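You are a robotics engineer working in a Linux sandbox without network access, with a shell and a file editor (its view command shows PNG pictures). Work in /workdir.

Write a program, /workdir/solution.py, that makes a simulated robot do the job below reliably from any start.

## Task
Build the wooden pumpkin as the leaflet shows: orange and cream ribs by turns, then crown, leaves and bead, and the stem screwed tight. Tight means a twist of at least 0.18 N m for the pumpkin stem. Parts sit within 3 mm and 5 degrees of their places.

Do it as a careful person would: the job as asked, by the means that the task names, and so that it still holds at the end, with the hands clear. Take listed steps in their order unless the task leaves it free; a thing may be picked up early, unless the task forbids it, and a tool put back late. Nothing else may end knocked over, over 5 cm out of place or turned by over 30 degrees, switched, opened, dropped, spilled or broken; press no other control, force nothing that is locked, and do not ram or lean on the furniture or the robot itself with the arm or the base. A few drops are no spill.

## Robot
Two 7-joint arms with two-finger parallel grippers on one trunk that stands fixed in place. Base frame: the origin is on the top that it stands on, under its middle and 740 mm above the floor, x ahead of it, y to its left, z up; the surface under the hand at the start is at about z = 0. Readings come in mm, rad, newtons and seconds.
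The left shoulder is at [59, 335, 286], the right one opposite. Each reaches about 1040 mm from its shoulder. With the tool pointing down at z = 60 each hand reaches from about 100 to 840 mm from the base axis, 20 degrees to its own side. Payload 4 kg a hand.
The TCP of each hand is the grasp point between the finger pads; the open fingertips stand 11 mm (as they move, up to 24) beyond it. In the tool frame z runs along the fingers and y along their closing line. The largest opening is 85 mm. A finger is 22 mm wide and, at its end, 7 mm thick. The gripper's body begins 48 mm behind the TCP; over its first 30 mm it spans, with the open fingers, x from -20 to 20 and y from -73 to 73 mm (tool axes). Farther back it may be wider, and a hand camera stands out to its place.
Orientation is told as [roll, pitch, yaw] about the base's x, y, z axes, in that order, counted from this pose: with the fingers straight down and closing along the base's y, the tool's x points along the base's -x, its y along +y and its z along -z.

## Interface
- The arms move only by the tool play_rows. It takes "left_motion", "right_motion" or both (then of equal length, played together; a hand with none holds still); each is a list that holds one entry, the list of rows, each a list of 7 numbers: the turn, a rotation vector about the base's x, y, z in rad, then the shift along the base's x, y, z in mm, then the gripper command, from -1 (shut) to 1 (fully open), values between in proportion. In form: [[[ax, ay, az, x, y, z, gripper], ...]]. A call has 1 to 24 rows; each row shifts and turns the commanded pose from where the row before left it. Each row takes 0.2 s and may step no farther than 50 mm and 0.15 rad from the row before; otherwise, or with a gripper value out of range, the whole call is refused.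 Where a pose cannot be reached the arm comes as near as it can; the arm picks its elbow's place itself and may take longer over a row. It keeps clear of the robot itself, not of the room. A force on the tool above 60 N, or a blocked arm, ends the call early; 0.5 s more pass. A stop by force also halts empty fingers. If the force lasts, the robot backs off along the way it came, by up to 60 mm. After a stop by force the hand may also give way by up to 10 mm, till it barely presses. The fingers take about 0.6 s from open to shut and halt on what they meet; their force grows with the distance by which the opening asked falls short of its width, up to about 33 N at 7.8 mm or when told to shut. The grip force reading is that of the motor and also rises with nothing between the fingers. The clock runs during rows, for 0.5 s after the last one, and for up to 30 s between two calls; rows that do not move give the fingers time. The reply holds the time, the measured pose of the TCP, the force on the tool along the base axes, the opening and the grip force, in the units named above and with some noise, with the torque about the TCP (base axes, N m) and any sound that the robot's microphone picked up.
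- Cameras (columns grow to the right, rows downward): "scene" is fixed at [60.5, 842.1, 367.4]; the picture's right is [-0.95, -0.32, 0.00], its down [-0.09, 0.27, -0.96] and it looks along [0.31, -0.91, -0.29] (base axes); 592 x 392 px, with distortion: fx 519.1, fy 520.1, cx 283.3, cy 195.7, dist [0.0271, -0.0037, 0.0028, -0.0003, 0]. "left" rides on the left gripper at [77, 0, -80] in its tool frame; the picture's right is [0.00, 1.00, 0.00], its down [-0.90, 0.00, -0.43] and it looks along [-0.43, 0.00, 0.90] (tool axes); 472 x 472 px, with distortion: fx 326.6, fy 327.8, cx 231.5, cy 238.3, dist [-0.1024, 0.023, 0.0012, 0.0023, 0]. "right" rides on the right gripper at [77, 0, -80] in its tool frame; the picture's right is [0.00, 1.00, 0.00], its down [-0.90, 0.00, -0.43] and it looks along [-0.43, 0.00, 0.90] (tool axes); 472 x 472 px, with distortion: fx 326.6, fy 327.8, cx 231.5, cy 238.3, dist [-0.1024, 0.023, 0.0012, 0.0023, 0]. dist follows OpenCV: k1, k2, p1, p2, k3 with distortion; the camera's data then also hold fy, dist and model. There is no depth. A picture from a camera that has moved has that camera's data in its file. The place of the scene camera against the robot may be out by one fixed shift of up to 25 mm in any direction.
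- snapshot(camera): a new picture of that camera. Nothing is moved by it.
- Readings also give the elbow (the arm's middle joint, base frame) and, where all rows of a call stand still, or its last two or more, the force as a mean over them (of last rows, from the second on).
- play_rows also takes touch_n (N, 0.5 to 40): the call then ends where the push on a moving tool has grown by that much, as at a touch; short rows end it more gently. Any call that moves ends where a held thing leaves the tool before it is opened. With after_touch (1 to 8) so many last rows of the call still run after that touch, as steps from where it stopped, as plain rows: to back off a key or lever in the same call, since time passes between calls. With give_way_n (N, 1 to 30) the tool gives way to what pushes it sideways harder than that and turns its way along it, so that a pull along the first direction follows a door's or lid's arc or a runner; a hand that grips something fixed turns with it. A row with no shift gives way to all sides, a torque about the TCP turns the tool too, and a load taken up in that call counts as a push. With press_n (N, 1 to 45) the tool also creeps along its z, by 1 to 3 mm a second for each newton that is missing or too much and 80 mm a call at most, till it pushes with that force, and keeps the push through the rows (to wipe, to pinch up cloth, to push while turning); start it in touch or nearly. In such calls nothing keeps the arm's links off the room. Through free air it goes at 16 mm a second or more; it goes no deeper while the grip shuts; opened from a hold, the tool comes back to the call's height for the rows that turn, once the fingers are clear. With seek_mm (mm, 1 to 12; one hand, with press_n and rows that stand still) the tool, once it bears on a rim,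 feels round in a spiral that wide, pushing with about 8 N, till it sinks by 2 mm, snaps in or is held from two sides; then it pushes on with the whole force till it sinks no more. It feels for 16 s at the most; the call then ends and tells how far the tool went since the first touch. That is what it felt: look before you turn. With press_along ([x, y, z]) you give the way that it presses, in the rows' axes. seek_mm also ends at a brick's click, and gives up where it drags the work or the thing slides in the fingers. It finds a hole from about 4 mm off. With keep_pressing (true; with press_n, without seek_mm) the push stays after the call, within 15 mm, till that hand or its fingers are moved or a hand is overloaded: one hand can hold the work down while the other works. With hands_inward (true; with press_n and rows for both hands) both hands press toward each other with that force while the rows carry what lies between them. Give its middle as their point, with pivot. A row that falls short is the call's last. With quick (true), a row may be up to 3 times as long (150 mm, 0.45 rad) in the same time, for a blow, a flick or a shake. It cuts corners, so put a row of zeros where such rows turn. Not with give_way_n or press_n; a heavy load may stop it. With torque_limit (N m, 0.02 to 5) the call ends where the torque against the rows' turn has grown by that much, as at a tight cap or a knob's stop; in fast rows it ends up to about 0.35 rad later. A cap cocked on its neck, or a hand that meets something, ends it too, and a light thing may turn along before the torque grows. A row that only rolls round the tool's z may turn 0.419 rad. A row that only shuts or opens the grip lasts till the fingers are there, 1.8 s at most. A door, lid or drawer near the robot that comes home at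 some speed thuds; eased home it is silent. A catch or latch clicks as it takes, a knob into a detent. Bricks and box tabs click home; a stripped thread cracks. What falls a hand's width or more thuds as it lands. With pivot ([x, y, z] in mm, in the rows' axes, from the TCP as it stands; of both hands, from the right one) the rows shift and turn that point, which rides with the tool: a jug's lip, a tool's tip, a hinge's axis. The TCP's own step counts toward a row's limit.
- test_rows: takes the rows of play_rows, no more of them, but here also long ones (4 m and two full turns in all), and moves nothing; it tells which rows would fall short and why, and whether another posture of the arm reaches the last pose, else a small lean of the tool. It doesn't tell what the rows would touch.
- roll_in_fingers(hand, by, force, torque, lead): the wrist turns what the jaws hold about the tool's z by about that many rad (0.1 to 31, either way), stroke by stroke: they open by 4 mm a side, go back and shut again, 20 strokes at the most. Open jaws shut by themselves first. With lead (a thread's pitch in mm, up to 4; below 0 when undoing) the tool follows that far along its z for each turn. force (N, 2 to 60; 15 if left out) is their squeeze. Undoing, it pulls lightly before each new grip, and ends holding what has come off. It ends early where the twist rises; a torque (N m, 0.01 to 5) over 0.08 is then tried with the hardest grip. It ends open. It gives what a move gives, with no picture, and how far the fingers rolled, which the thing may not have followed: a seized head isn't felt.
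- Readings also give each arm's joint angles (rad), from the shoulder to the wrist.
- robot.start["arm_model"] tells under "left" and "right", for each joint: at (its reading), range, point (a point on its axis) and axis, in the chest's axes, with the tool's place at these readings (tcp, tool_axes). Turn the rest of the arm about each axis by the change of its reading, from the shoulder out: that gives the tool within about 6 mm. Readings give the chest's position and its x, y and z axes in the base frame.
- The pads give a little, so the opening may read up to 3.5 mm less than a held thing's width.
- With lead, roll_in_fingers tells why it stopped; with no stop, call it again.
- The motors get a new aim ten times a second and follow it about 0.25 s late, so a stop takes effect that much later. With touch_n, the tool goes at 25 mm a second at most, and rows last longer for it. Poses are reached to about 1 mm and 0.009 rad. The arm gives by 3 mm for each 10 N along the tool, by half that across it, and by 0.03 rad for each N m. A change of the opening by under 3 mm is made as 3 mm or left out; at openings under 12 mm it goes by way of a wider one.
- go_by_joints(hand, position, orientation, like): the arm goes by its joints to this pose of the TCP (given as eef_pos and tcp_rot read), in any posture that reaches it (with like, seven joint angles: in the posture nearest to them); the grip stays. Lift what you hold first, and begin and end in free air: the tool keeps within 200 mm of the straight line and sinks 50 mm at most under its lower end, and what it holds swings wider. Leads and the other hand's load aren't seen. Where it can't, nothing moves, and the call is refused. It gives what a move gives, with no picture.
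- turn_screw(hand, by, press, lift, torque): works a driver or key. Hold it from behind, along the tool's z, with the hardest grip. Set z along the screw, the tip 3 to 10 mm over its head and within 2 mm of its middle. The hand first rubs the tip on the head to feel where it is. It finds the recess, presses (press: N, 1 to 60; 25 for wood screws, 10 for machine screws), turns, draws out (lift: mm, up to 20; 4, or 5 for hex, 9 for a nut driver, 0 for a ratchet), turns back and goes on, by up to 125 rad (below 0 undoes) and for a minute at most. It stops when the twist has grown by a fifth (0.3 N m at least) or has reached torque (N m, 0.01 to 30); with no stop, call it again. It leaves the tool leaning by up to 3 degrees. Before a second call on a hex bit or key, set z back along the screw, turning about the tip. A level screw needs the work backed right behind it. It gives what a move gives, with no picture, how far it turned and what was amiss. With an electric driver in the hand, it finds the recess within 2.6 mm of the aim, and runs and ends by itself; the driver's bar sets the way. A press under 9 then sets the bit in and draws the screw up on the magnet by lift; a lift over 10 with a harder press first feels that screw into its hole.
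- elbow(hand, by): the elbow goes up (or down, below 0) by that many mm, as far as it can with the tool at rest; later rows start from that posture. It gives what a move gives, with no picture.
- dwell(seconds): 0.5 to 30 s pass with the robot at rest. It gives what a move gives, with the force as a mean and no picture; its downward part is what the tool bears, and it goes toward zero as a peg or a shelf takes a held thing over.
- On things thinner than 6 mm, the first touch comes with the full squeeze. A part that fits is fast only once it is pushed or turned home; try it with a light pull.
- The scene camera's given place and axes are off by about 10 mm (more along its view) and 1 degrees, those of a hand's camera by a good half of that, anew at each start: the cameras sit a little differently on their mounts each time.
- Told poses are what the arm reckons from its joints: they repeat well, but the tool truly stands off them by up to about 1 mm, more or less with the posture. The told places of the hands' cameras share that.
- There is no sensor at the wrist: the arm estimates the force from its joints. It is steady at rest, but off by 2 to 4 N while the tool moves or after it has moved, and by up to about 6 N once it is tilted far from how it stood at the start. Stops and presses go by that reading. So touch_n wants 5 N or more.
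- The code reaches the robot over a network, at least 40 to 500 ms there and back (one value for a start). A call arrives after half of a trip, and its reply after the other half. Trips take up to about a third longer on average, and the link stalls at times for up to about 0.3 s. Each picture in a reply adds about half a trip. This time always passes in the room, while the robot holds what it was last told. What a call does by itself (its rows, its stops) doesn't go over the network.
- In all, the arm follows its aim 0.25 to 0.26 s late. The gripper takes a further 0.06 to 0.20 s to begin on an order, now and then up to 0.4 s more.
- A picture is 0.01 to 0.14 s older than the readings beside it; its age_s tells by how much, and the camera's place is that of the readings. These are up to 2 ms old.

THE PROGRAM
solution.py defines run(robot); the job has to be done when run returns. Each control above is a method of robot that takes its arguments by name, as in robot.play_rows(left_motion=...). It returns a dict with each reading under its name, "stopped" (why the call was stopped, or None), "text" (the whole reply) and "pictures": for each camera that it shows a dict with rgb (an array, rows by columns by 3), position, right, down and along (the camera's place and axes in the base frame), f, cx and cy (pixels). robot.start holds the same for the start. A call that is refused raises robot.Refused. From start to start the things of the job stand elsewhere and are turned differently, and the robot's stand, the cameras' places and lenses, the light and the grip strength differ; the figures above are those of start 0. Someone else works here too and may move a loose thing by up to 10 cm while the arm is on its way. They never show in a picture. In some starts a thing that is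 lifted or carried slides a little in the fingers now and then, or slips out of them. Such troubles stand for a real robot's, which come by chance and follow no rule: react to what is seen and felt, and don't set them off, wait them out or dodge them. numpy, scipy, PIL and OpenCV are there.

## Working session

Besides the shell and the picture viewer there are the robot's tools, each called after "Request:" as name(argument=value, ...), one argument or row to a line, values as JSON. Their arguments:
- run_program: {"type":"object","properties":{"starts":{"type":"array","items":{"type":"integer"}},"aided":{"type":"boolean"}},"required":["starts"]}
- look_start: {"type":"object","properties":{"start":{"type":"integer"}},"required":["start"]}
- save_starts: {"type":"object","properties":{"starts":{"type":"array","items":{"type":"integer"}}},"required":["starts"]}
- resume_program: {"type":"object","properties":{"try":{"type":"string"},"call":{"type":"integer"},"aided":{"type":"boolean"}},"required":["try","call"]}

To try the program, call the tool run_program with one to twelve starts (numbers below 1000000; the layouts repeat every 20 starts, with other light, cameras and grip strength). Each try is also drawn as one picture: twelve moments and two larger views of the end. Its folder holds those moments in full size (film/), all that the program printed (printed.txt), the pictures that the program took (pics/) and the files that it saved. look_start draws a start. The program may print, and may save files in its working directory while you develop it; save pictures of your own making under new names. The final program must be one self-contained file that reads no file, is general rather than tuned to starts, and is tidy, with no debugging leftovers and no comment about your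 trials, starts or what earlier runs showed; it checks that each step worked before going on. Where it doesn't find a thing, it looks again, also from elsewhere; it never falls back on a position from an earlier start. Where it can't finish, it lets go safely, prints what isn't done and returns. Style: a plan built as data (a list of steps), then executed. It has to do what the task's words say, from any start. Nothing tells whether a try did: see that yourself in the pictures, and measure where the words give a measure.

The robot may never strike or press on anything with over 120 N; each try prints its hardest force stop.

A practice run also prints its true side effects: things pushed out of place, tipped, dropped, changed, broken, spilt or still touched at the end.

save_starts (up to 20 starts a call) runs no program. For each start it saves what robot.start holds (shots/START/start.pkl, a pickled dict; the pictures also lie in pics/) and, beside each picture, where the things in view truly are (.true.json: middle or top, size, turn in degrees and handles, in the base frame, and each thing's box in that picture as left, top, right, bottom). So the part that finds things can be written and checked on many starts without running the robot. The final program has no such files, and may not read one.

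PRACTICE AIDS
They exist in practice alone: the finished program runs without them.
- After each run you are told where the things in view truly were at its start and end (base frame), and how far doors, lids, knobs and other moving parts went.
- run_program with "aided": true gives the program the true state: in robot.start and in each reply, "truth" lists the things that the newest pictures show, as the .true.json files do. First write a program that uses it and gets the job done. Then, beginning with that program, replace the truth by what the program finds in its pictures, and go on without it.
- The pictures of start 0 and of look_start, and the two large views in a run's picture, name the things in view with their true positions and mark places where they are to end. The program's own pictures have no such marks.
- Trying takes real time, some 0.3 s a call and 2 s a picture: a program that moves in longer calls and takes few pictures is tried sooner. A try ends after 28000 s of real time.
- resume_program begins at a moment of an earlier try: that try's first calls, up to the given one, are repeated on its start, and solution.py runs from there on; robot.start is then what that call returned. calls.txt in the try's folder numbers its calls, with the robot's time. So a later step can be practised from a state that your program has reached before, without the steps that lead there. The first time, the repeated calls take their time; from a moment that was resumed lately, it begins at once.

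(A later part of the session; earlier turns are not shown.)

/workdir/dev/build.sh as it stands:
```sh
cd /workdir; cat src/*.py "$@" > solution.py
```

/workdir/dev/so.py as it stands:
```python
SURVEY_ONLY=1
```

Request:
run_program(
  starts=[121,124,125,126,128,129,130,131,133,136,137,139],
  aided=true,
)

```text
start 121: the program ran to its end; ended at 319 s after 145 calls; force stops 0; side effects: none; picture: runs/020_start121/film.png
truly, at the start (base frame, mm): pumpkin base middle [180.0, 53.0, 92.0], turned -30.0 degrees; orange rib middle [216.0, 282.0, 69.0], turned -90.0 degrees; orange rib middle [258.0, 282.0, 69.0], turned -90.0 degrees; orange rib middle [300.0, 282.0, 69.0], turned -90.0 degrees; orange rib middle [342.0, 282.0, 69.0], turned -90.0 degrees; orange rib middle [384.0, 282.0, 69.0], turned -90.0 degrees; cream rib middle [216.0, -183.0, 69.0], turned 90.0 degrees; cream rib middle [258.0, -183.0, 69.0], turned 90.0 degrees; cream rib middle [300.0, -183.0, 69.0], turned 90.0 degrees; cream rib middle [342.0, -183.0, 69.0], turned 90.0 degrees; cream rib middle [384.0, -183.0, 69.0], turned 90.0 degrees; crown disc middle [102.0, 429.0, 6.0], turned 179.0 degrees; large leaf middle [350.0, 590.0, 4.0], turned 121.0 degrees; leaflet middle [616.0, 31.0, 133.0], turned -103.0 degrees
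truly, at the end (base frame, mm): pumpkin base middle [180.0, 53.0, 92.0], turned -30.0 degrees; orange rib middle [216.0, 282.0, 69.0], turned -90.0 degrees; orange rib middle [258.0, 282.0, 69.0], turned -90.0 degrees; orange rib middle [300.0, 282.0, 69.0], turned -90.0 degrees; orange rib middle [342.0, 282.0, 69.0], turned -90.0 degrees; orange rib middle [384.0, 282.0, 69.0], turned -90.0 degrees; cream rib middle [216.0, -183.0, 69.0], turned 90.0 degrees; cream rib middle [258.0, -183.0, 69.0], turned 90.0 degrees; cream rib middle [300.0, -183.0, 69.0], turned 90.0 degrees; cream rib middle [342.0, -183.0, 69.0], turned 90.0 degrees; cream rib middle [384.0, -183.0, 69.0], turned 90.0 degrees; crown disc middle [102.0, 429.0, 6.0], turned 179.0 degrees; large leaf middle [350.0, 590.0, 4.0], turned 121.0 degrees; small leaf middle [214.0, -399.0, 4.0], turned -179.0 degrees; wooden bead middle [241.0, -295.0, 7.0], turned -46.0 degrees

start 124: the program ran to its end; ended at 352 s after 126 calls; force stops 0; side effects: none; picture: runs/020_start124/film.png
truly, at the start (base frame, mm): pumpkin base middle [183.0, 16.0, 92.0], turned -127.0 degrees; orange rib middle [166.0, 232.0, 69.0], turned -90.0 degrees; orange rib middle [208.0, 232.0, 69.0], turned -90.0 degrees; orange rib middle [250.0, 232.0, 69.0], turned -90.0 degrees; orange rib middle [292.0, 232.0, 69.0], turned -90.0 degrees; orange rib middle [334.0, 232.0, 69.0], turned -90.0 degrees; cream rib middle [166.0, -233.0, 69.0], turned 90.0 degrees; cream rib middle [208.0, -233.0, 69.0], turned 90.0 degrees; cream rib middle [250.0, -233.0, 69.0], turned 90.0 degrees; cream rib middle [292.0, -233.0, 69.0], turned 90.0 degrees; cream rib middle [334.0, -233.0, 69.0], turned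 90.0 degrees; large leaf middle [409.0, 397.0, 4.0], turned 100.0 degrees; small leaf middle [191.0, -358.0, 4.0], turned 79.0 degrees; wooden bead middle [247.0, -390.0, 7.0], turned -179.0 degrees; pumpkin stem middle [342.0, -374.0, 12.0], turned 14.0 degrees; leaflet middle [541.0, -91.0, 133.0], turned -84.0 degrees
truly, at the end (base frame, mm): pumpkin base middle [268.0, -21.0, 92.0], turned -123.0 degrees; orange rib middle [166.0, 232.0, 69.0], turned -90.0 degrees; orange rib middle [208.0, 232.0, 69.0], turned -90.0 degrees; orange rib middle [250.0, 232.0, 69.0], turned -90.0 degrees; orange rib middle [292.0, 232.0, 69.0], turned -90.0 degrees; orange rib middle [334.0, 232.0, 69.0], turned -90.0 degrees; cream rib middle [166.0, -233.0, 69.0], turned 90.0 degrees; cream rib middle [208.0, -233.0, 69.0], turned 90.0 degrees; cream rib middle [250.0, -233.0, 69.0], turned 90.0 degrees; cream rib middle [292.0, -233.0, 69.0], turned 90.0 degrees; cream rib middle [334.0, -233.0, 69.0], turned 90.0 degrees; large leaf middle [409.0, 397.0, 4.0], turned 100.0 degrees; small leaf middle [191.0, -358.0, 4.0], turned 79.0 degrees; wooden bead middle [247.0, -390.0, 7.0], turned -179.0 degrees; pumpkin stem middle [342.0, -374.0, 12.0], turned 14.0 degrees

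start 125: the program did not end by itself; ended at 177 s after 74 calls; force stops 0; side effects: none; picture: runs/020_start125/film.png
truly, at the start (base frame, mm): pumpkin base middle [318.0, 281.0, 92.0], turned -7.0 degrees; orange rib middle [166.0, 532.0, 69.0], turned -90.0 degrees; orange rib middle [208.0, 532.0, 69.0], turned -90.0 degrees; orange rib middle [250.0, 532.0, 69.0], turned -90.0 degrees; orange rib middle [292.0, 532.0, 69.0], turned -90.0 degrees; orange rib middle [334.0, 532.0, 69.0], turned -90.0 degrees; cream rib middle [166.0, 67.0, 69.0], turned 90.0 degrees; cream rib middle [208.0, 67.0, 69.0], turned 90.0 degrees; cream rib middle [250.0, 67.0, 69.0], turned 90.0 degrees; cream rib middle [292.0, 67.0, 69.0], turned 90.0 degrees; cream rib middle [334.0, 67.0, 69.0], turned 90.0 degrees; crown disc middle [198.0, 718.0, 6.0], turned 34.0 degrees; large leaf middle [346.0, 840.0, 4.0], turned -7.0 degrees; small leaf middle [102.0, 38.0, 4.0], turned 98.0 degrees; wooden bead middle [206.0, -123.0, 7.0], turned 172.0 degrees; pumpkin stem middle [232.0, -195.0, 12.0], turned 23.0 degrees
truly, at the end (base frame, mm): pumpkin base middle [318.0, 281.0, 92.0], turned -7.0 degrees; orange rib middle [166.0, 532.0, 69.0], turned -90.0 degrees; orange rib middle [208.0, 532.0, 69.0], turned -90.0 degrees; orange rib middle [250.0, 532.0, 69.0], turned -90.0 degrees; orange rib middle [292.0, 532.0, 69.0], turned -90.0 degrees; orange rib middle [334.0, 532.0, 69.0], turned -90.0 degrees; cream rib middle [166.0, 67.0, 69.0], turned 90.0 degrees; cream rib middle [250.0, 67.0, 69.0], turned 90.0 degrees; cream rib middle [292.0, 67.0, 69.0], turned 90.0 degrees; cream rib middle [334.0, 67.0, 69.0], turned 90.0 degrees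; crown disc middle [198.0, 718.0, 6.0], turned 34.0 degrees; large leaf middle [346.0, 840.0, 4.0], turned -7.0 degrees; small leaf middle [102.0, 38.0, 4.0], turned 98.0 degrees; leaflet middle [522.0, 235.0, 133.0], turned -90.0 degrees

start 126: the program ran to its end; ended at 284 s after 121 calls; force stops 0; side effects: none; picture: runs/020_start126/film.png
truly, at the start (base frame, mm): pumpkin base middle [377.0, -98.0, 92.0], turned -37.0 degrees; orange rib middle [167.0, -134.0, 69.0], turned 0.0 degrees; orange rib middle [167.0, -92.0, 69.0], turned 0.0 degrees; orange rib middle [167.0, -50.0, 69.0], turned 0.0 degrees; orange rib middle [167.0, -8.0, 69.0], turned 0.0 degrees; orange rib middle [167.0, 34.0, 69.0], turned 0.0 degrees; cream rib middle [633.0, -134.0, 69.0], turned 180.0 degrees; cream rib middle [633.0, -92.0, 69.0], turned -180.0 degrees; cream rib middle [633.0, -50.0, 69.0], turned -180.0 degrees; cream rib middle [633.0, -8.0, 69.0], turned -180.0 degrees; cream rib middle [633.0, 34.0, 69.0], turned -180.0 degrees; crown disc middle [109.0, 168.0, 6.0], turned 111.0 degrees; large leaf middle [1.0, -114.0, 4.0], turned -166.0 degrees; small leaf middle [813.0, -240.0, 4.0], turned 142.0 degrees; wooden bead middle [757.0, 72.0, 7.0], turned -78.0 degrees; pumpkin stem middle [892.0, -31.0, 12.0], turned -38.0 degrees
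truly, at the end (base frame, mm): pumpkin base middle [377.0, -98.0, 92.0], turned -37.0 degrees; orange rib middle [167.0, -134.0, 69.0], turned 0.0 degrees; orange rib middle [167.0, -92.0, 69.0], turned 0.0 degrees; orange rib middle [167.0, -50.0, 69.0], turned 0.0 degrees; orange rib middle [167.0, -8.0, 69.0], turned 0.0 degrees; orange rib middle [167.0, 34.0, 69.0], turned 0.0 degrees; cream rib middle [633.0, -134.0, 69.0], turned 180.0 degrees; cream rib middle [633.0, -92.0, 69.0], turned -180.0 degrees; cream rib middle [633.0, -50.0, 69.0], turned -180.0 degrees; cream rib middle [633.0, -8.0, 69.0], turned -180.0 degrees; cream rib middle [633.0, 34.0, 69.0], turned -180.0 degrees; crown disc middle [109.0, 168.0, 6.0], turned 111.0 degrees; large leaf middle [1.0, -114.0, 4.0], turned -166.0 degrees; small leaf middle [813.0, -240.0, 4.0], turned 142.0 degrees; wooden bead middle [757.0, 72.0, 7.0], turned -78.0 degrees; pumpkin stem middle [892.0, -31.0, 12.0], turned -38.0 degrees

start 128: the program ran to its end; ended at 294 s after 112 calls; force stops 0; side effects: none; picture: runs/020_start128/film.png
truly, at the start (base frame, mm): pumpkin base middle [251.0, 271.0, 92.0], turned -45.0 degrees; orange rib middle [216.0, 532.0, 69.0], turned -90.0 degrees; orange rib middle [258.0, 532.0, 69.0], turned -90.0 degrees; orange rib middle [300.0, 532.0, 69.0], turned -90.0 degrees; orange rib middle [342.0, 532.0, 69.0], turned -90.0 degrees; orange rib middle [384.0, 532.0, 69.0], turned -90.0 degrees; cream rib middle [216.0, 67.0, 69.0], turned 90.0 degrees; cream rib middle [258.0, 67.0, 69.0], turned 90.0 degrees; cream rib middle [300.0, 67.0, 69.0], turned 90.0 degrees; cream rib middle [342.0, 67.0, 69.0], turned 90.0 degrees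; cream rib middle [384.0, 67.0, 69.0], turned 90.0 degrees; crown disc middle [71.0, 555.0, 6.0], turned 81.0 degrees; large leaf middle [360.0, 689.0, 4.0], turned 160.0 degrees; small leaf middle [271.0, -147.0, 4.0], turned -136.0 degrees; wooden bead middle [309.0, -73.0, 7.0], turned 87.0 degrees; pumpkin stem middle [475.0, -162.0, 12.0], turned -108.0 degrees
truly, at the end (base frame, mm): pumpkin base middle [251.0, 271.0, 92.0], turned -45.0 degrees; orange rib middle [216.0, 532.0, 69.0], turned -90.0 degrees; orange rib middle [258.0, 532.0, 69.0], turned -90.0 degrees; orange rib middle [300.0, 532.0, 69.0], turned -90.0 degrees; orange rib middle [342.0, 532.0, 69.0], turned -90.0 degrees; orange rib middle [384.0, 532.0, 69.0], turned -90.0 degrees; cream rib middle [216.0, 67.0, 69.0], turned 90.0 degrees; cream rib middle [258.0, 67.0, 69.0], turned 90.0 degrees; cream rib middle [300.0, 67.0, 69.0], turned 90.0 degrees; cream rib middle [342.0, 67.0, 69.0], turned 90.0 degrees; cream rib middle [384.0, 67.0, 69.0], turned 90.0 degrees; crown disc middle [71.0, 555.0, 6.0], turned 81.0 degrees; small leaf middle [271.0, -147.0, 4.0], turned -136.0 degrees; wooden bead middle [309.0, -73.0, 7.0], turned 87.0 degrees; pumpkin stem middle [475.0, -162.0, 12.0], turned -108.0 degrees

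start 129: the program ran to its end; ended at 269 s after 110 calls; force stops 0; side effects: none; picture: runs/020_start129/film.png
truly, at the start (base frame, mm): pumpkin base middle [217.0, 350.0, 92.0], turned -42.0 degrees; orange rib middle [216.0, 532.0, 69.0], turned -90.0 degrees; orange rib middle [258.0, 532.0, 69.0], turned -90.0 degrees; orange rib middle [300.0, 532.0, 69.0], turned -90.0 degrees; orange rib middle [342.0, 532.0, 69.0], turned -90.0 degrees; orange rib middle [384.0, 532.0, 69.0], turned -90.0 degrees; cream rib middle [216.0, 67.0, 69.0], turned 90.0 degrees; cream rib middle [258.0, 67.0, 69.0], turned 90.0 degrees; cream rib middle [300.0, 67.0, 69.0], turned 90.0 degrees; cream rib middle [342.0, 67.0, 69.0], turned 90.0 degrees; cream rib middle [384.0, 67.0, 69.0], turned 90.0 degrees; crown disc middle [90.0, 570.0, 6.0], turned 99.0 degrees; large leaf middle [228.0, 668.0, 4.0], turned 93.0 degrees; wooden bead middle [432.0, 115.0, 7.0], turned 33.0 degrees; pumpkin stem middle [191.0, -114.0, 12.0], turned -176.0 degrees; leaflet middle [577.0, 261.0, 133.0], turned -94.0 degrees
truly, at the end (base frame, mm): pumpkin base middle [217.0, 350.0, 92.0], turned -42.0 degrees; orange rib middle [216.0, 532.0, 69.0], turned -90.0 degrees; orange rib middle [258.0, 532.0, 69.0], turned -90.0 degrees; orange rib middle [300.0, 532.0, 69.0], turned -90.0 degrees; orange rib middle [342.0, 532.0, 69.0], turned -90.0 degrees; orange rib middle [384.0, 532.0, 69.0], turned -90.0 degrees; cream rib middle [216.0, 67.0, 69.0], turned 90.0 degrees; cream rib middle [258.0, 67.0, 69.0], turned 90.0 degrees; cream rib middle [300.0, 67.0, 69.0], turned 90.0 degrees; cream rib middle [342.0, 67.0, 69.0], turned 90.0 degrees; cream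 rib middle [384.0, 67.0, 69.0], turned 90.0 degrees; crown disc middle [90.0, 570.0, 6.0], turned 99.0 degrees; large leaf middle [228.0, 668.0, 4.0], turned 93.0 degrees; small leaf middle [92.0, 109.0, 4.0], turned -101.0 degrees; wooden bead middle [432.0, 115.0, 7.0], turned 33.0 degrees; pumpkin stem middle [191.0, -114.0, 12.0], turned -176.0 degrees

start 130: the program ran to its end; ended at 296 s after 108 calls; force stops 0; side effects: none; picture: runs/020_start130/film.png
truly, at the start (base frame, mm): pumpkin base middle [377.0, 270.0, 92.0], turned 102.0 degrees; orange rib middle [494.0, 471.0, 69.0], turned -135.0 degrees; orange rib middle [524.0, 442.0, 69.0], turned -135.0 degrees; orange rib middle [553.0, 412.0, 69.0], turned -135.0 degrees; orange rib middle [583.0, 382.0, 69.0], turned -135.0 degrees; orange rib middle [613.0, 353.0, 69.0], turned -135.0 degrees; cream rib middle [165.0, 142.0, 69.0], turned 45.0 degrees; cream rib middle [195.0, 113.0, 69.0], turned 45.0 degrees; cream rib middle [224.0, 83.0, 69.0], turned 45.0 degrees; cream rib middle [254.0, 53.0, 69.0], turned 45.0 degrees; cream rib middle [284.0, 24.0, 69.0], turned 45.0 degrees; crown disc middle [416.0, 595.0, 6.0], turned 125.0 degrees; large leaf middle [711.0, 507.0, 4.0], turned -121.0 degrees; small leaf middle [78.0, 62.0, 4.0], turned -15.0 degrees; leaflet middle [592.0, 67.0, 133.0], turned -139.0 degrees
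truly, at the end (base frame, mm): pumpkin base middle [377.0, 270.0, 92.0], turned 102.0 degrees; orange rib middle [494.0, 471.0, 69.0], turned -135.0 degrees; orange rib middle [524.0, 442.0, 69.0], turned -135.0 degrees; orange rib middle [553.0, 412.0, 69.0], turned -135.0 degrees; orange rib middle [583.0, 382.0, 69.0], turned -135.0 degrees; orange rib middle [613.0, 353.0, 69.0], turned -135.0 degrees; cream rib middle [165.0, 142.0, 69.0], turned 45.0 degrees; cream rib middle [195.0, 113.0, 69.0], turned 45.0 degrees; cream rib middle [224.0, 83.0, 69.0], turned 45.0 degrees; cream rib middle [254.0, 53.0, 69.0], turned 45.0 degrees; cream rib middle [284.0, 24.0, 69.0], turned 45.0 degrees; crown disc middle [416.0, 595.0, 6.0], turned 125.0 degrees; large leaf middle [711.0, 507.0, 4.0], turned -121.0 degrees; small leaf middle [78.0, 62.0, 4.0], turned -15.0 degrees; wooden bead middle [170.0, -31.0, 7.0], turned 41.0 degrees; pumpkin stem middle [115.0, -102.0, 12.0], turned 86.0 degrees

start 131: the program ran to its end; ended at 264 s after 109 calls; force stops 0; side effects: none; picture: runs/020_start131/film.png
truly, at the start (base frame, mm): pumpkin base middle [176.0, 59.0, 92.0], turned 177.0 degrees; orange rib middle [216.0, 283.0, 69.0], turned -90.0 degrees; orange rib middle [258.0, 283.0, 69.0], turned -90.0 degrees; orange rib middle [300.0, 283.0, 69.0], turned -90.0 degrees; orange rib middle [342.0, 283.0, 69.0], turned -90.0 degrees; orange rib middle [384.0, 283.0, 69.0], turned -90.0 degrees; cream rib middle [216.0, -183.0, 69.0], turned 90.0 degrees; cream rib middle [258.0, -183.0, 69.0], turned 90.0 degrees; cream rib middle [300.0, -183.0, 69.0], turned 90.0 degrees; cream rib middle [342.0, -183.0, 69.0], turned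 90.0 degrees; cream rib middle [384.0, -183.0, 69.0], turned 90.0 degrees; crown disc middle [226.0, 459.0, 6.0], turned 161.0 degrees; large leaf middle [451.0, 450.0, 4.0], turned -175.0 degrees; wooden bead middle [353.0, -296.0, 7.0], turned 67.0 degrees; pumpkin stem middle [348.0, -374.0, 12.0], turned -108.0 degrees; leaflet middle [533.0, 153.0, 133.0], turned -87.0 degrees
truly, at the end (base frame, mm): pumpkin base middle [176.0, 59.0, 92.0], turned 177.0 degrees; orange rib middle [216.0, 283.0, 69.0], turned -90.0 degrees; orange rib middle [258.0, 283.0, 69.0], turned -90.0 degrees; orange rib middle [300.0, 283.0, 69.0], turned -90.0 degrees; orange rib middle [342.0, 283.0, 69.0], turned -90.0 degrees; orange rib middle [384.0, 283.0, 69.0], turned -90.0 degrees; cream rib middle [216.0, -183.0, 69.0], turned 90.0 degrees; cream rib middle [258.0, -183.0, 69.0], turned 90.0 degrees; cream rib middle [300.0, -183.0, 69.0], turned 90.0 degrees; cream rib middle [342.0, -183.0, 69.0], turned 90.0 degrees; cream rib middle [384.0, -183.0, 69.0], turned 90.0 degrees; crown disc middle [226.0, 459.0, 6.0], turned 161.0 degrees; large leaf middle [451.0, 450.0, 4.0], turned -175.0 degrees; small leaf middle [213.0, -307.0, 4.0], turned 165.0 degrees; wooden bead middle [353.0, -296.0, 7.0], turned 67.0 degrees

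start 133: the program ran to its end; ended at 305 s after 109 calls; force stops 0; side effects: none; picture: runs/020_start133/film.png
truly, at the start (base frame, mm): pumpkin base middle [333.0, 344.0, 92.0], turned -54.0 degrees; orange rib middle [216.0, 532.0, 69.0], turned -90.0 degrees; orange rib middle [258.0, 532.0, 69.0], turned -90.0 degrees; orange rib middle [300.0, 532.0, 69.0], turned -90.0 degrees; orange rib middle [342.0, 532.0, 69.0], turned -90.0 degrees; orange rib middle [384.0, 532.0, 69.0], turned -90.0 degrees; cream rib middle [216.0, 67.0, 69.0], turned 90.0 degrees; cream rib middle [258.0, 67.0, 69.0], turned 90.0 degrees; cream rib middle [300.0, 67.0, 69.0], turned 90.0 degrees; cream rib middle [342.0, 67.0, 69.0], turned 90.0 degrees; cream rib middle [384.0, 67.0, 69.0], turned 90.0 degrees; crown disc middle [168.0, 713.0, 6.0], turned -146.0 degrees; large leaf middle [344.0, 667.0, 4.0], turned -123.0 degrees; small leaf middle [211.0, -125.0, 4.0], turned -99.0 degrees; wooden bead middle [279.0, -69.0, 7.0], turned 43.0 degrees; pumpkin stem middle [372.0, -192.0, 12.0], turned 152.0 degrees
truly, at the end (base frame, mm): pumpkin base middle [333.0, 344.0, 92.0], turned -54.0 degrees; orange rib middle [216.0, 532.0, 69.0], turned -90.0 degrees; orange rib middle [258.0, 532.0, 69.0], turned -90.0 degrees; orange rib middle [300.0, 532.0, 69.0], turned -90.0 degrees; orange rib middle [342.0, 532.0, 69.0], turned -90.0 degrees; orange rib middle [384.0, 532.0, 69.0], turned -90.0 degrees; cream rib middle [216.0, 67.0, 69.0], turned 90.0 degrees; cream rib middle [258.0, 67.0, 69.0], turned 90.0 degrees; cream rib middle [300.0, 67.0, 69.0], turned 90.0 degrees; cream rib middle [342.0, 67.0, 69.0], turned 90.0 degrees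; cream rib middle [384.0, 67.0, 69.0], turned 90.0 degrees; crown disc middle [168.0, 713.0, 6.0], turned -146.0 degrees; large leaf middle [344.0, 667.0, 4.0], turned -123.0 degrees; small leaf middle [211.0, -125.0, 4.0], turned -99.0 degrees; wooden bead middle [279.0, -69.0, 7.0], turned 43.0 degrees; pumpkin stem middle [372.0, -192.0, 12.0], turned 152.0 degrees

start 136: the program did not end by itself; ended at 122 s after 57 calls; force stops 0; side effects: none; picture: runs/020_start136/film.png
truly, at the start (base frame, mm): pumpkin base middle [254.0, 230.0, 92.0], turned 14.0 degrees; orange rib middle [216.0, 532.0, 69.0], turned -90.0 degrees; orange rib middle [258.0, 532.0, 69.0], turned -90.0 degrees; orange rib middle [300.0, 532.0, 69.0], turned -90.0 degrees; orange rib middle [342.0, 532.0, 69.0], turned -90.0 degrees; orange rib middle [384.0, 532.0, 69.0], turned -90.0 degrees; cream rib middle [216.0, 67.0, 69.0], turned 90.0 degrees; cream rib middle [258.0, 67.0, 69.0], turned 90.0 degrees; cream rib middle [300.0, 67.0, 69.0], turned 90.0 degrees; cream rib middle [342.0, 67.0, 69.0], turned 90.0 degrees; cream rib middle [384.0, 67.0, 69.0], turned 90.0 degrees; crown disc middle [92.0, 677.0, 6.0], turned -180.0 degrees; large leaf middle [406.0, 710.0, 4.0], turned 14.0 degrees; small leaf middle [83.0, -178.0, 4.0], turned -8.0 degrees; wooden bead middle [238.0, -48.0, 7.0], turned 161.0 degrees; pumpkin stem middle [301.0, -248.0, 12.0], turned 52.0 degrees
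truly, at the end (base frame, mm): pumpkin base middle [254.0, 230.0, 92.0], turned 14.0 degrees; orange rib middle [216.0, 532.0, 69.0], turned -90.0 degrees; orange rib middle [258.0, 532.0, 69.0], turned -90.0 degrees; orange rib middle [300.0, 532.0, 69.0], turned -90.0 degrees; orange rib middle [342.0, 532.0, 69.0], turned -90.0 degrees; orange rib middle [384.0, 532.0, 69.0], turned -90.0 degrees; cream rib middle [216.0, 67.0, 69.0], turned 90.0 degrees; cream rib middle [258.0, 67.0, 69.0], turned 90.0 degrees; cream rib middle [300.0, 67.0, 69.0], turned 90.0 degrees; cream rib middle [342.0, 67.0, 69.0], turned 90.0 degrees; cream rib middle [384.0, 67.0, 69.0], turned 90.0 degrees; crown disc middle [92.0, 677.0, 6.0], turned -180.0 degrees; large leaf middle [406.0, 710.0, 4.0], turned 14.0 degrees; small leaf middle [83.0, -178.0, 4.0], turned -8.0 degrees; wooden bead middle [238.0, -48.0, 7.0], turned 161.0 degrees; pumpkin stem middle [301.0, -248.0, 12.0], turned 52.0 degrees

start 137: the program ran to its end; ended at 337 s after 110 calls; force stops 0; side effects: none; picture: runs/020_start137/film.png
truly, at the start (base frame, mm): pumpkin base middle [400.0, 213.0, 92.0], turned 128.0 degrees; orange rib middle [494.0, 471.0, 69.0], turned -135.0 degrees; orange rib middle [524.0, 442.0, 69.0], turned -135.0 degrees; orange rib middle [553.0, 412.0, 69.0], turned -135.0 degrees; orange rib middle [583.0, 382.0, 69.0], turned -135.0 degrees; orange rib middle [613.0, 353.0, 69.0], turned -135.0 degrees; cream rib middle [165.0, 142.0, 69.0], turned 45.0 degrees; cream rib middle [195.0, 113.0, 69.0], turned 45.0 degrees; cream rib middle [224.0, 83.0, 69.0], turned 45.0 degrees; cream rib middle [254.0, 53.0, 69.0], turned 45.0 degrees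; cream rib middle [284.0, 24.0, 69.0], turned 45.0 degrees; crown disc middle [377.0, 594.0, 6.0], turned 72.0 degrees; large leaf middle [660.0, 592.0, 4.0], turned -118.0 degrees; wooden bead middle [85.0, 69.0, 7.0], turned -90.0 degrees; pumpkin stem middle [29.0, -175.0, 12.0], turned -146.0 degrees; leaflet middle [526.0, 13.0, 133.0], turned -136.0 degrees
truly, at the end (base frame, mm): pumpkin base middle [400.0, 213.0, 92.0], turned 128.0 degrees; orange rib middle [494.0, 471.0, 69.0], turned -135.0 degrees; orange rib middle [524.0, 442.0, 69.0], turned -135.0 degrees; orange rib middle [553.0, 412.0, 69.0], turned -135.0 degrees; orange rib middle [583.0, 382.0, 69.0], turned -135.0 degrees; orange rib middle [613.0, 353.0, 69.0], turned -135.0 degrees; cream rib middle [165.0, 142.0, 69.0], turned 45.0 degrees; cream rib middle [195.0, 113.0, 69.0], turned 45.0 degrees; cream rib middle [224.0, 83.0, 69.0], turned 45.0 degrees; cream rib middle [254.0, 53.0, 69.0], turned 45.0 degrees; cream rib middle [284.0, 24.0, 69.0], turned 45.0 degrees; crown disc middle [377.0, 594.0, 6.0], turned 72.0 degrees; large leaf middle [660.0, 592.0, 4.0], turned -118.0 degrees; wooden bead middle [85.0, 69.0, 7.0], turned -90.0 degrees; pumpkin stem middle [29.0, -175.0, 12.0], turned -146.0 degrees

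start 139: the program ran to its end; ended at 132 s after 63 calls; force stops 0; side effects: none; picture: runs/020_start139/film.png
truly, at the start (base frame, mm): pumpkin base middle [473.0, -16.0, 92.0], turned 165.0 degrees; orange rib middle [167.0, -134.0, 69.0], turned 0.0 degrees; orange rib middle [167.0, -92.0, 69.0], turned 0.0 degrees; orange rib middle [167.0, -50.0, 69.0], turned 0.0 degrees; orange rib middle [167.0, -8.0, 69.0], turned 0.0 degrees; orange rib middle [167.0, 34.0, 69.0], turned 0.0 degrees; cream rib middle [633.0, -134.0, 69.0], turned 180.0 degrees; cream rib middle [633.0, -92.0, 69.0], turned 180.0 degrees; cream rib middle [633.0, -50.0, 69.0], turned 180.0 degrees; cream rib middle [633.0, -8.0, 69.0], turned 180.0 degrees; cream rib middle [633.0, 34.0, 69.0], turned 180.0 degrees; crown disc middle [-84.0, -207.0, 6.0], turned 64.0 degrees; large leaf middle [37.0, -114.0, 4.0], turned 91.0 degrees; small leaf middle [873.0, -139.0, 4.0], turned -162.0 degrees; wooden bead middle [789.0, -82.0, 7.0], turned 126.0 degrees; pumpkin stem middle [783.0, 41.0, 12.0], turned -65.0 degrees
truly, at the end (base frame, mm): pumpkin base middle [473.0, -16.0, 92.0], turned 165.0 degrees; orange rib middle [167.0, -134.0, 69.0], turned 0.0 degrees; orange rib middle [167.0, -92.0, 69.0], turned 0.0 degrees; orange rib middle [167.0, -50.0, 69.0], turned 0.0 degrees; orange rib middle [167.0, -8.0, 69.0], turned 0.0 degrees; orange rib middle [167.0, 34.0, 69.0], turned 0.0 degrees; cream rib middle [633.0, -134.0, 69.0], turned 180.0 degrees; cream rib middle [633.0, -92.0, 69.0], turned 180.0 degrees; cream rib middle [633.0, -50.0, 69.0], turned 180.0 degrees; cream rib middle [633.0, -8.0, 69.0], turned 180.0 degrees; cream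 rib middle [633.0, 34.0, 69.0], turned 180.0 degrees; crown disc middle [-84.0, -207.0, 6.0], turned 64.0 degrees; large leaf middle [37.0, -114.0, 4.0], turned 91.0 degrees; small leaf middle [873.0, -139.0, 4.0], turned -162.0 degrees; wooden bead middle [789.0, -82.0, 7.0], turned 126.0 degrees; pumpkin stem middle [783.0, 41.0, 12.0], turned -65.0 degrees
Stopped: the left hand has no clear way. Not done: bring orange rib 1, bring orange rib 2, bring orange rib 3, bring orange rib 4, bring orange rib 5, bring cream rib 1, bring cream rib 2, bring cream rib 3, bring cream rib 4, bring cream rib 5, bring crown, bring large leaf, bring small leaf, bring bead, bring stem, tighten stem
```

```bash
cd /workdir; for s in 125 136; do echo == $s; cat runs/020_start$s/printed.txt | tail -15; tail -3 runs/020_start$s/calls.txt | cut -c1-200; tail -5 runs/020_start$s/log.txt; done; for s in 121 124 139; do echo == $s; cat runs/020_start$s/log.txt | cut -c1-170; done
```

```text
== 125
72 174.6 s play_rows
73 176.0 s dwell
74 176.4 s snapshot
   calibrate right 0.9 709 [315.53 276.7   -1.07]
   mounting [-1.23  1.43  0.49] [-3.72  0.39 -8.38] 0.33485251981765607
   calibrate left 0.85 567 [312.96 276.57   4.65]
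   calibrate left 0.9 717 [323.4  279.88   3.18]
   calibrate left 0.9 587 [314.25 281.27   6.65]
== 136
55 120.6 s play_rows
56 121.8 s dwell
57 122.0 s snapshot
   calibrate right 0.94 627 [258.27 233.85  -5.26]
   calibrate right 0.89 704 [257.84 226.28  -5.36]
   calibrate right 0.88 579 [250.44 232.43  -6.18]
   calibrate right 0.9 477 [251.11 235.3   -4.78]
   calibrate right 0.9 656 [255.44 237.56  -3.77]
== 121
   guess leaflet 0.58 [617.26  40.86 134.  ] -13
   guess base 0.84 [177.8   55.15  92.  ] 0
   guess orange rack 0.54 [303.53 288.79  66.85] -92
   guess cream rack 0.6 [ 297.98 -195.78   66.85] 90
   calibrate right 0.91 598 [187.91  53.91  15.37]
   calibrate right 0.84 667 [172.41  60.17  12.49]
   calibrate right 0.46 383 [182.58  47.64   3.9 ]
MISHAP Lost('the base is not where it was') call 48
checkpoint 48 mishap t 99.3
   search base at [176.  60.   0.] 540 call 49
   guess base 0.86 [176.05  46.09  92.  ] 0
   search base at [176.05  46.09  92.  ] 465.14436725220924 call 52
   settle base [(0.86, 0.86, 613)] TRUE [  2.61  -6.1  -13.86] tilt 0 (mine 0.4) yaw -30.0 (mine 5.7)
   calibrate right 0.84 561 [179.11  59.65  15.3 ]
   calibrate right 0.91 726 [191.72  49.5   12.38]
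   calibrate right 0.41 355 [178.51  49.55   0.69]
MISHAP Lost('the base is not where it was') call 66
checkpoint 66 mishap t 137.8
   search base at [192.  48.   0.] 540 call 67
   guess base 0.84 [175.21  46.09  92.  ] 0
   search base at [175.21  46.09  92.  ] 465.14436725220924 call 70
   settle base [(0.88, 0.88, 626)] TRUE [  2.44  -6.11 -13.77] tilt 0 (mine 0.4) yaw -30.0 (mine 5.7)
   calibrate right 0.83 556 [179.05  59.54  15.55]
   calibrate right 0.91 727 [191.59  49.41  12.65]
   calibrate right 0.9 775 [184.4   42.98  12.65]
   calibrate right 0.85 440 [184.02  51.22  16.7 ]
   calibrate right 0.87 629 [170.51  52.67  12.86]
   calibrate right 0.84 691 [170.37  56.65  12.  ]
   mounting [-2.14 -1.77 15.91] [-1.15 -4.41 -3.25] 0.3531633922541329
   calibrate left 0.86 578 [177.86  49.58  -7.33]
   calibrate left 0.93 754 [182.16  53.16  -8.34]
   calibrate left 0.89 593 [176.72  57.03  -5.97]
   calibrate left 0.89 485 [183.84  57.16  -5.34]
   calibrate left 0.89 650 [184.06  48.11  -6.72]
   calibrate left 0.93 757 [179.83  54.01  -7.99]
   mounting [-0.65  4.64 -5.85] [-5.82  6.63  1.34] 0.31867051230360494
   guess leaflet 0.6 [618.15  31.89 134.  ] -13
   guess orange rack 0.54 [300.   287.78  66.85] -90
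   search orange rack at [300.   299.59  55.  ] 332.9033239641402 call 122
   settle orange rack [(np.float32(1.34), 0.81, 829), (np.float32(0.55), 0.28, 280)] TRUE [-0.7   0.61 -0.55] tilt 0 (mine 0.0) yaw -90.0 (mine -90.0)
   guess cream rack 0.63 [ 300.47 -189.76   66.85] 90
   search cream rack at [ 300.47 -201.57   55.  ] 332.9033239641402 call 125
   settle cream rack [(np.float32(1.62), 0.86, 839), (np.float32(0.82), 0.3, 315)] TRUE [-0.38 -0.02 -0.75] tilt 0 (mine 0.2) yaw 90.0 (mine 90.0)
   guess crown 0.79 [101.1  428.54   6.  ] 0
   search crown at [101.1  428.54   6.  ] 237.1934317463776 call 128
   settle crown [(0.95, 0.95, 99)] TRUE [0.08 0.28 0.  ] tilt 0 (mine 0.0) yaw 179.0 (mine 0.0)
   guess large leaf 0.85 [350.   590.77   4.  ] 120
   search large leaf at [350.   590.77   4.  ] 234.71035567715415 call 131
   settle large leaf [(0.89, 0.89, 91), (0.35, 0.35, 32)] TRUE [-0.03  0.12  0.  ] tilt 0 (mine 0.0) yaw 121.0 (mine 120.9)
   guess small leaf 0.85 [ 215.07 -400.35    4.  ] 180
   search small leaf at [ 215.07 -400.35    4.  ] 225.42321284999952 call 134
   settle small leaf [(0.78, 0.78, 86), (0.34, 0.34, 37)] TRUE [-0.85  0.19  0.  ] tilt 0 (mine 0.0) yaw -179.0 (mine -178.9)
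   guess bead 0.93 [ 241.6  -296.21    7.  ] 0
   search bead at [ 241.6  -296.21    7.  ] 210.88337406886157 call 138
   settle bead [(0.93, 0.93, 63)] TRUE [-0.82  0.36  0.  ] tilt 0 (mine 0.0) yaw -46.0 (mine 0.0)
   guess stem 0.81 [ 397.77 -471.26   13.  ] 139
   search stem at [ 397.77 -471.26   13.  ] 220.95751138626736 call 141
   settle stem [(0.68, 0.68, 62), (0.46, 0.46, 42)] TRUE [-1.66 -0.07 -1.  ] tilt 94 (mine 94.0) yaw 49.0 (mine 139.4)
checkpoint 144 surveyed t 315.4
== 124
   guess leaflet 0.47 [541.33 -90.51 134.  ] 5
   guess base 0.8 [176.45  19.15  92.  ] 0
   guess orange rack 0.55 [251.53 242.83  66.85] -91
   guess cream rack 0.56 [ 247.97 -239.81   66.85] 89
   calibrate right 0.86 581 [177.39  12.93   4.27]
   MOVED pumpkin base (41, array([ 183.,   16.,   92., -127.])) 44 [ 268.  -21.   92. -123.]
   calibrate right 0.15 126 [181.01   3.69  -2.82]
MISHAP Lost('the base is not where it was') call 44
checkpoint 44 mishap t 102.8
   search base at [180.  12.   0.] 540 call 45
   guess base 0.85 [264.  -18.2  92. ] 0
   search base at [264.  -18.2  92. ] 465.14436725220924 call 48
   settle base [(0.84, 0.84, 603)] TRUE [-2.21 -6.09 -0.56] tilt 0 (mine 0.4) yaw -123.0 (mine -15.2)
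   calibrate right 0.89 598 [268.19 -14.5    3.74]
   calibrate right 0.91 754 [263.45 -20.85   5.84]
   calibrate right 0.83 714 [266.11 -25.55   5.19]
   calibrate right 0.85 432 [275.41 -22.     2.03]
   calibrate right 0.9 679 [267.04 -26.86   4.12]
   calibrate right 0.9 751 [265.41 -17.11   5.9 ]
   mounting [ 1.28 -8.96  0.47] [-5.53  0.56 -3.03] 0.3566294317152677
   calibrate left 0.87 584 [273.5  -23.74   3.1 ]
   calibrate left 0.94 769 [264.38 -15.54   3.75]
   calibrate left 0.91 761 [272.82 -14.9    1.53]
   calibrate left 0.9 462 [261.75 -23.16   2.56]
   calibrate left 0.88 651 [266.15 -25.82   4.75]
   calibrate left 0.89 724 [274.37 -18.87   3.36]
   mounting [ 7.34 -2.26  1.5 ] [ 6.8  -4.34 -4.89] 0.3108947300051782
   guess leaflet 0.49 [541.74 -89.62 134.  ] 6
   guess orange rack 0.56 [249.51 239.3   66.85] -90
   search orange rack at [249.51 251.12  55.  ] 332.9033239641402 call 97
   settle orange rack [(np.float32(1.55), 0.95, 795), (np.float32(0.7), 0.31, 256)] TRUE [ 0.25 -0.86 -0.38] tilt 0 (mine 0.1) yaw -90.0 (mine -90.0)
   guess cream rack 0.56 [ 250.49 -239.27   66.85] 90
   search cream rack at [ 250.49 -251.08   55.  ] 332.9033239641402 call 100
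   settle cream rack [(np.float32(1.62), 0.86, 799), (np.float32(0.77), 0.28, 278)] TRUE [ 0.17 -0.72 -1.02] tilt 0 (mine 0.2) yaw 90.0 (mine 90.2)
   guess crown 0.66 [ 66.36 478.74   6.  ] 0
   search crown at [ 66.36 478.74   6.  ] 237.1934317463776 call 105
   settle crown [(0.93, 0.93, 97)] TRUE [0.08 0.59 0.  ] tilt 0 (mine 0.0) yaw 143.0 (mine 0.0)
   guess large leaf 0.87 [408.98 397.21   4.  ] 101
   search large leaf at [408.98 397.21   4.  ] 234.71035567715415 call 109
   settle large leaf [(0.6, 0.6, 58), (0.42, 0.42, 41)] TRUE [1.47 0.02 0.  ] tilt 0 (mine 0.0) yaw 100.0 (mine 101.0)
   guess large leaf 0.66 [408.66 396.64   4.  ] 100
   search large leaf at [408.66 396.64   4.  ] 234.71035567715415 call 112
   settle large leaf [(0.97, 0.97, 89), (0.38, 0.38, 40)] TRUE [0.52 0.   0.  ] tilt 0 (mine 0.0) yaw 100.0 (mine 99.6)
   guess small leaf 0.62 [ 188.55 -361.23    4.  ] 80
   search small leaf at [ 188.55 -361.23    4.  ] 225.42321284999952 call 115
   settle small leaf [(0.65, 0.65, 63), (0.34, 0.34, 33)] TRUE [ 3.18 -0.25  0.  ] tilt 0 (mine 0.0) yaw 79.0 (mine 86.2)
   guess bead 0.74 [ 246.09 -393.35    7.  ] 0
   search bead at [ 246.09 -393.35    7.  ] 210.88337406886157 call 119
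   settle bead [(1.0, 1.0, 60)] TRUE [ 0.64 -0.65  0.  ] tilt 0 (mine 0.0) yaw -179.0 (mine 0.0)
   guess stem 0.82 [ 342.15 -375.1    13.  ] 102
   search stem at [ 342.15 -375.1    13.  ] 220.95751138626736 call 122
   settle stem [(1.0, 1.0, 94), (0.52, 0.52, 46)] TRUE [ 0.29 -0.77 -1.  ] tilt 94 (mine 94.0) yaw 14.0 (mine 103.8)
checkpoint 125 surveyed t 347.1
== 139
   guess leaflet 0.54 [450.76 260.19 134.  ] 86
   guess base 0.83 [474.65 -17.8   92.  ] 0
   guess orange rack 0.56 [162.71 -49.51  66.85] -1
   guess cream rack 0.61 [642.33 -50.02  66.85] 180
   calibrate right 0.91 611 [472.86  -8.62  -9.89]
   calibrate right 0.87 681 [478.67 -11.53  -9.08]
   calibrate right 0.92 770 [473.54 -18.24 -10.05]
   calibrate right 0.91 497 [471.35  -8.55  -8.94]
   calibrate right 0.91 658 [478.86  -8.34  -8.  ]
   calibrate right 0.87 694 [476.7  -18.24  -9.  ]
   mounting [ 1.52  4.35 -9.71] [3.08 8.57 6.62] 0.361815038227393
MISHAP NoWay('the left hand has no clear way') call 61
checkpoint 61 mishap t 126.0
STOPPED the left hand has no clear way
```

```bash
cd /workdir; free -m; cat /sys/fs/cgroup/memory.max /sys/fs/cgroup/memory.events 2>/dev/null; ls runs/020_start125; grep -h "settle\|MISHAP\|MOVED" runs/020_*/log.txt | grep -v rack | sed 's/np.float32//g' | cut -c1-150; grep -c "search" runs/020_*/log.txt
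```

```text
               total        used        free      shared  buff/cache   available
Mem:            3984         354        3370          13         481        3629
Swap:              0           0           0
calls.txt
film
film.png
log.txt
pics
printed.txt
solution.py
MISHAP Lost('the base is not where it was') call 48
   settle base [(0.86, 0.86, 613)] TRUE [  2.61  -6.1  -13.86] tilt 0 (mine 0.4) yaw -30.0 (mine 5.7)
MISHAP Lost('the base is not where it was') call 66
   settle base [(0.88, 0.88, 626)] TRUE [  2.44  -6.11 -13.77] tilt 0 (mine 0.4) yaw -30.0 (mine 5.7)
   settle crown [(0.95, 0.95, 99)] TRUE [0.08 0.28 0.  ] tilt 0 (mine 0.0) yaw 179.0 (mine 0.0)
   settle large leaf [(0.89, 0.89, 91), (0.35, 0.35, 32)] TRUE [-0.03  0.12  0.  ] tilt 0 (mine 0.0) yaw 121.0 (mine 120.9)
   settle small leaf [(0.78, 0.78, 86), (0.34, 0.34, 37)] TRUE [-0.85  0.19  0.  ] tilt 0 (mine 0.0) yaw -179.0 (mine -178.9)
   settle bead [(0.93, 0.93, 63)] TRUE [-0.82  0.36  0.  ] tilt 0 (mine 0.0) yaw -46.0 (mine 0.0)
   settle stem [(0.68, 0.68, 62), (0.46, 0.46, 42)] TRUE [-1.66 -0.07 -1.  ] tilt 94 (mine 94.0) yaw 49.0 (mine 139.4)
   MOVED pumpkin base (41, array([ 183.,   16.,   92., -127.])) 44 [ 268.  -21.   92. -123.]
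MISHAP Lost('the base is not where it was') call 44
   settle base [(0.84, 0.84, 603)] TRUE [-2.21 -6.09 -0.56] tilt 0 (mine 0.4) yaw -123.0 (mine -15.2)
   settle crown [(0.93, 0.93, 97)] TRUE [0.08 0.59 0.  ] tilt 0 (mine 0.0) yaw 143.0 (mine 0.0)
   settle large leaf [(0.6, 0.6, 58), (0.42, 0.42, 41)] TRUE [1.47 0.02 0.  ] tilt 0 (mine 0.0) yaw 100.0 (mine 101.0)
   settle large leaf [(0.97, 0.97, 89), (0.38, 0.38, 40)] TRUE [0.52 0.   0.  ] tilt 0 (mine 0.0) yaw 100.0 (mine 99.6)
   settle small leaf [(0.65, 0.65, 63), (0.34, 0.34, 33)] TRUE [ 3.18 -0.25  0.  ] tilt 0 (mine 0.0) yaw 79.0 (mine 86.2)
   settle bead [(1.0, 1.0, 60)] TRUE [ 0.64 -0.65  0.  ] tilt 0 (mine 0.0) yaw -179.0 (mine 0.0)
   settle stem [(1.0, 1.0, 94), (0.52, 0.52, 46)] TRUE [ 0.29 -0.77 -1.  ] tilt 94 (mine 94.0) yaw 14.0 (mine 103.8)
MISHAP Failed('stopped in row 23 (left hand): the arm was blocked (upper arm on something outside); the commanded pose is now the measured one') call 
   settle crown [(0.93, 0.93, 97)] TRUE [-0.03 -0.13  0.  ] tilt 0 (mine 0.0) yaw 111.0 (mine 0.0)
   settle large leaf [(0.89, 0.89, 86), (0.36, 0.36, 39)] TRUE [-0.33 -0.49  0.  ] tilt 0 (mine 0.0) yaw -166.0 (mine -165.8)
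   settle small leaf [(1.0, 1.0, 87), (0.38, 0.38, 33)] TRUE [-0.99 -1.13  0.  ] tilt 0 (mine 0.0) yaw 142.0 (mine 142.2)
   settle bead [(0.83, 0.83, 43)] TRUE [-0.68 -0.48  0.  ] tilt 0 (mine 0.0) yaw -78.0 (mine 0.0)
   settle stem [(1.0, 1.0, 92), (0.58, 0.58, 53)] TRUE [-0.71 -1.37 -1.  ] tilt 94 (mine 94.0) yaw -38.0 (mine 52.1)
   settle crown [(0.98, 0.98, 102)] TRUE [ 0.79 -0.44  0.  ] tilt 0 (mine 0.0) yaw 81.0 (mine 0.0)
   settle large leaf [(0.96, 0.96, 100), (0.42, 0.42, 41)] TRUE [ 0.11 -0.52  0.  ] tilt 0 (mine 0.0) yaw 160.0 (mine 160.1)
   settle small leaf [(0.83, 0.83, 76), (0.35, 0.35, 36)] TRUE [0.05 0.39 0.  ] tilt 0 (mine 0.0) yaw -136.0 (mine -136.3)
   settle bead [(0.92, 0.92, 55)] TRUE [-0.32  0.28  0.  ] tilt 0 (mine 0.0) yaw 87.0 (mine 0.0)
   settle stem [(0.92, 0.92, 86), (0.5, 0.5, 44)] TRUE [-0.91  0.23 -1.  ] tilt 94 (mine 94.0) yaw -108.0 (mine -18.8)
   settle crown [(0.98, 0.98, 102)] TRUE [ 0.73 -0.14  0.  ] tilt 0 (mine 0.0) yaw 99.0 (mine 0.0)
   settle large leaf [(0.72, 0.72, 70), (0.45, 0.45, 44)] TRUE [ 2.49 -0.48  0.  ] tilt 0 (mine 0.0) yaw 93.0 (mine 95.5)
   settle small leaf [(0.9, 0.9, 87), (0.39, 0.39, 40)] TRUE [-0.16 -0.36  0.  ] tilt 0 (mine 0.0) yaw -101.0 (mine -100.1)
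   settle bead [(0.87, 0.87, 52)] TRUE [-0.53 -1.74  0.  ] tilt 0 (mine 0.0) yaw 33.0 (mine 0.0)
   settle stem [(0.99, 0.99, 91), (0.54, 0.54, 49)] TRUE [-1.   -1.48 -1.  ] tilt 94 (mine 94.0) yaw -176.0 (mine -85.7)
   settle crown [(0.96, 0.96, 98)] TRUE [-1.09 -0.11  0.  ] tilt 0 (mine 0.0) yaw 125.0 (mine 0.0)
   settle large leaf [(0.85, 0.85, 78), (0.42, 0.42, 43)] TRUE [-0.38 -0.45  0.  ] tilt 0 (mine 0.0) yaw -121.0 (mine -121.2)
   settle small leaf [(0.7, 0.7, 68), (0.29, 0.29, 28)] TRUE [0.32 1.81 0.  ] tilt 0 (mine 0.0) yaw -15.0 (mine -17.4)
   settle bead [(1.0, 1.0, 56)] TRUE [-0.62  1.    0.  ] tilt 0 (mine 0.0) yaw 41.0 (mine 0.0)
   settle stem [(0.99, 0.99, 87), (0.61, 0.61, 57)] TRUE [-0.17  0.32 -1.  ] tilt 94 (mine 94.0) yaw 86.0 (mine 176.1)
   settle crown [(0.97, 0.97, 101)] TRUE [-0.18 -1.29  0.  ] tilt 0 (mine 0.0) yaw 161.0 (mine 0.0)
   settle large leaf [(0.73, 0.73, 71), (0.3, 0.3, 29)] TRUE [-0.18 -0.43  0.  ] tilt 0 (mine 0.0) yaw -175.0 (mine -175.2)
   settle small leaf [(0.87, 0.87, 89), (0.33, 0.33, 33)] TRUE [0.44 0.23 0.  ] tilt 0 (mine 0.0) yaw 165.0 (mine 165.6)
   settle bead [(0.93, 0.93, 52)] TRUE [1.01 0.23 0.  ] tilt 0 (mine 0.0) yaw 67.0 (mine 0.0)
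   settle stem [(0.99, 0.99, 87), (0.58, 0.58, 54)] TRUE [ 1.22 -0.65 -1.  ] tilt 94 (mine 94.0) yaw -108.0 (mine -17.9)
   settle crown [(0.96, 0.96, 100)] TRUE [0.37 0.52 0.  ] tilt 0 (mine 0.0) yaw -146.0 (mine 0.0)
   settle large leaf [(0.76, 0.76, 74), (0.43, 0.43, 46)] TRUE [ 0.78 -1.15  0.  ] tilt 0 (mine 0.0) yaw -123.0 (mine -123.3)
   settle small leaf [(0.7, 0.7, 68), (0.36, 0.36, 35)] TRUE [ 0.46 -0.42  0.  ] tilt 0 (mine 0.0) yaw -99.0 (mine -98.7)
   settle bead [(0.95, 0.95, 57)] TRUE [-0.06 -1.13  0.  ] tilt 0 (mine 0.0) yaw 43.0 (mine 0.0)
   settle stem [(0.98, 0.98, 86), (0.65, 0.65, 60)] TRUE [-0.65 -0.64 -1.  ] tilt 94 (mine 94.0) yaw 152.0 (mine -118.4)
   settle crown [(0.99, 0.99, 103)] TRUE [0.21 1.33 0.  ] tilt 0 (mine 0.0) yaw 72.0 (mine 0.0)
   settle large leaf [(0.9, 0.9, 83), (0.48, 0.48, 49)] TRUE [0.1  1.07 0.  ] tilt 0 (mine 0.0) yaw -118.0 (mine -118.4)
   settle small leaf [(0.8, 0.8, 90), (0.38, 0.38, 41)] TRUE [-0.13  0.42  0.  ] tilt 0 (mine 0.0) yaw 171.0 (mine 170.6)
   settle bead [(0.93, 0.93, 52)] TRUE [-0.01 -0.1   0.  ] tilt 0 (mine 0.0) yaw -90.0 (mine 0.0)
   settle stem [(1.0, 1.0, 92), (0.52, 0.52, 45)] TRUE [ 0.15 -0.17 -1.  ] tilt 94 (mine 94.0) yaw -146.0 (mine -56.6)
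MISHAP NoWay('the left hand has no clear way') call 61
runs/020_start121/log.txt:11
runs/020_start124/log.txt:10
runs/020_start125/log.txt:0
runs/020_start126/log.txt:7
runs/020_start128/log.txt:9
runs/020_start129/log.txt:8
runs/020_start130/log.txt:7
runs/020_start131/log.txt:7
runs/020_start133/log.txt:8
runs/020_start136/log.txt:0
runs/020_start137/log.txt:8
runs/020_start139/log.txt:0
```

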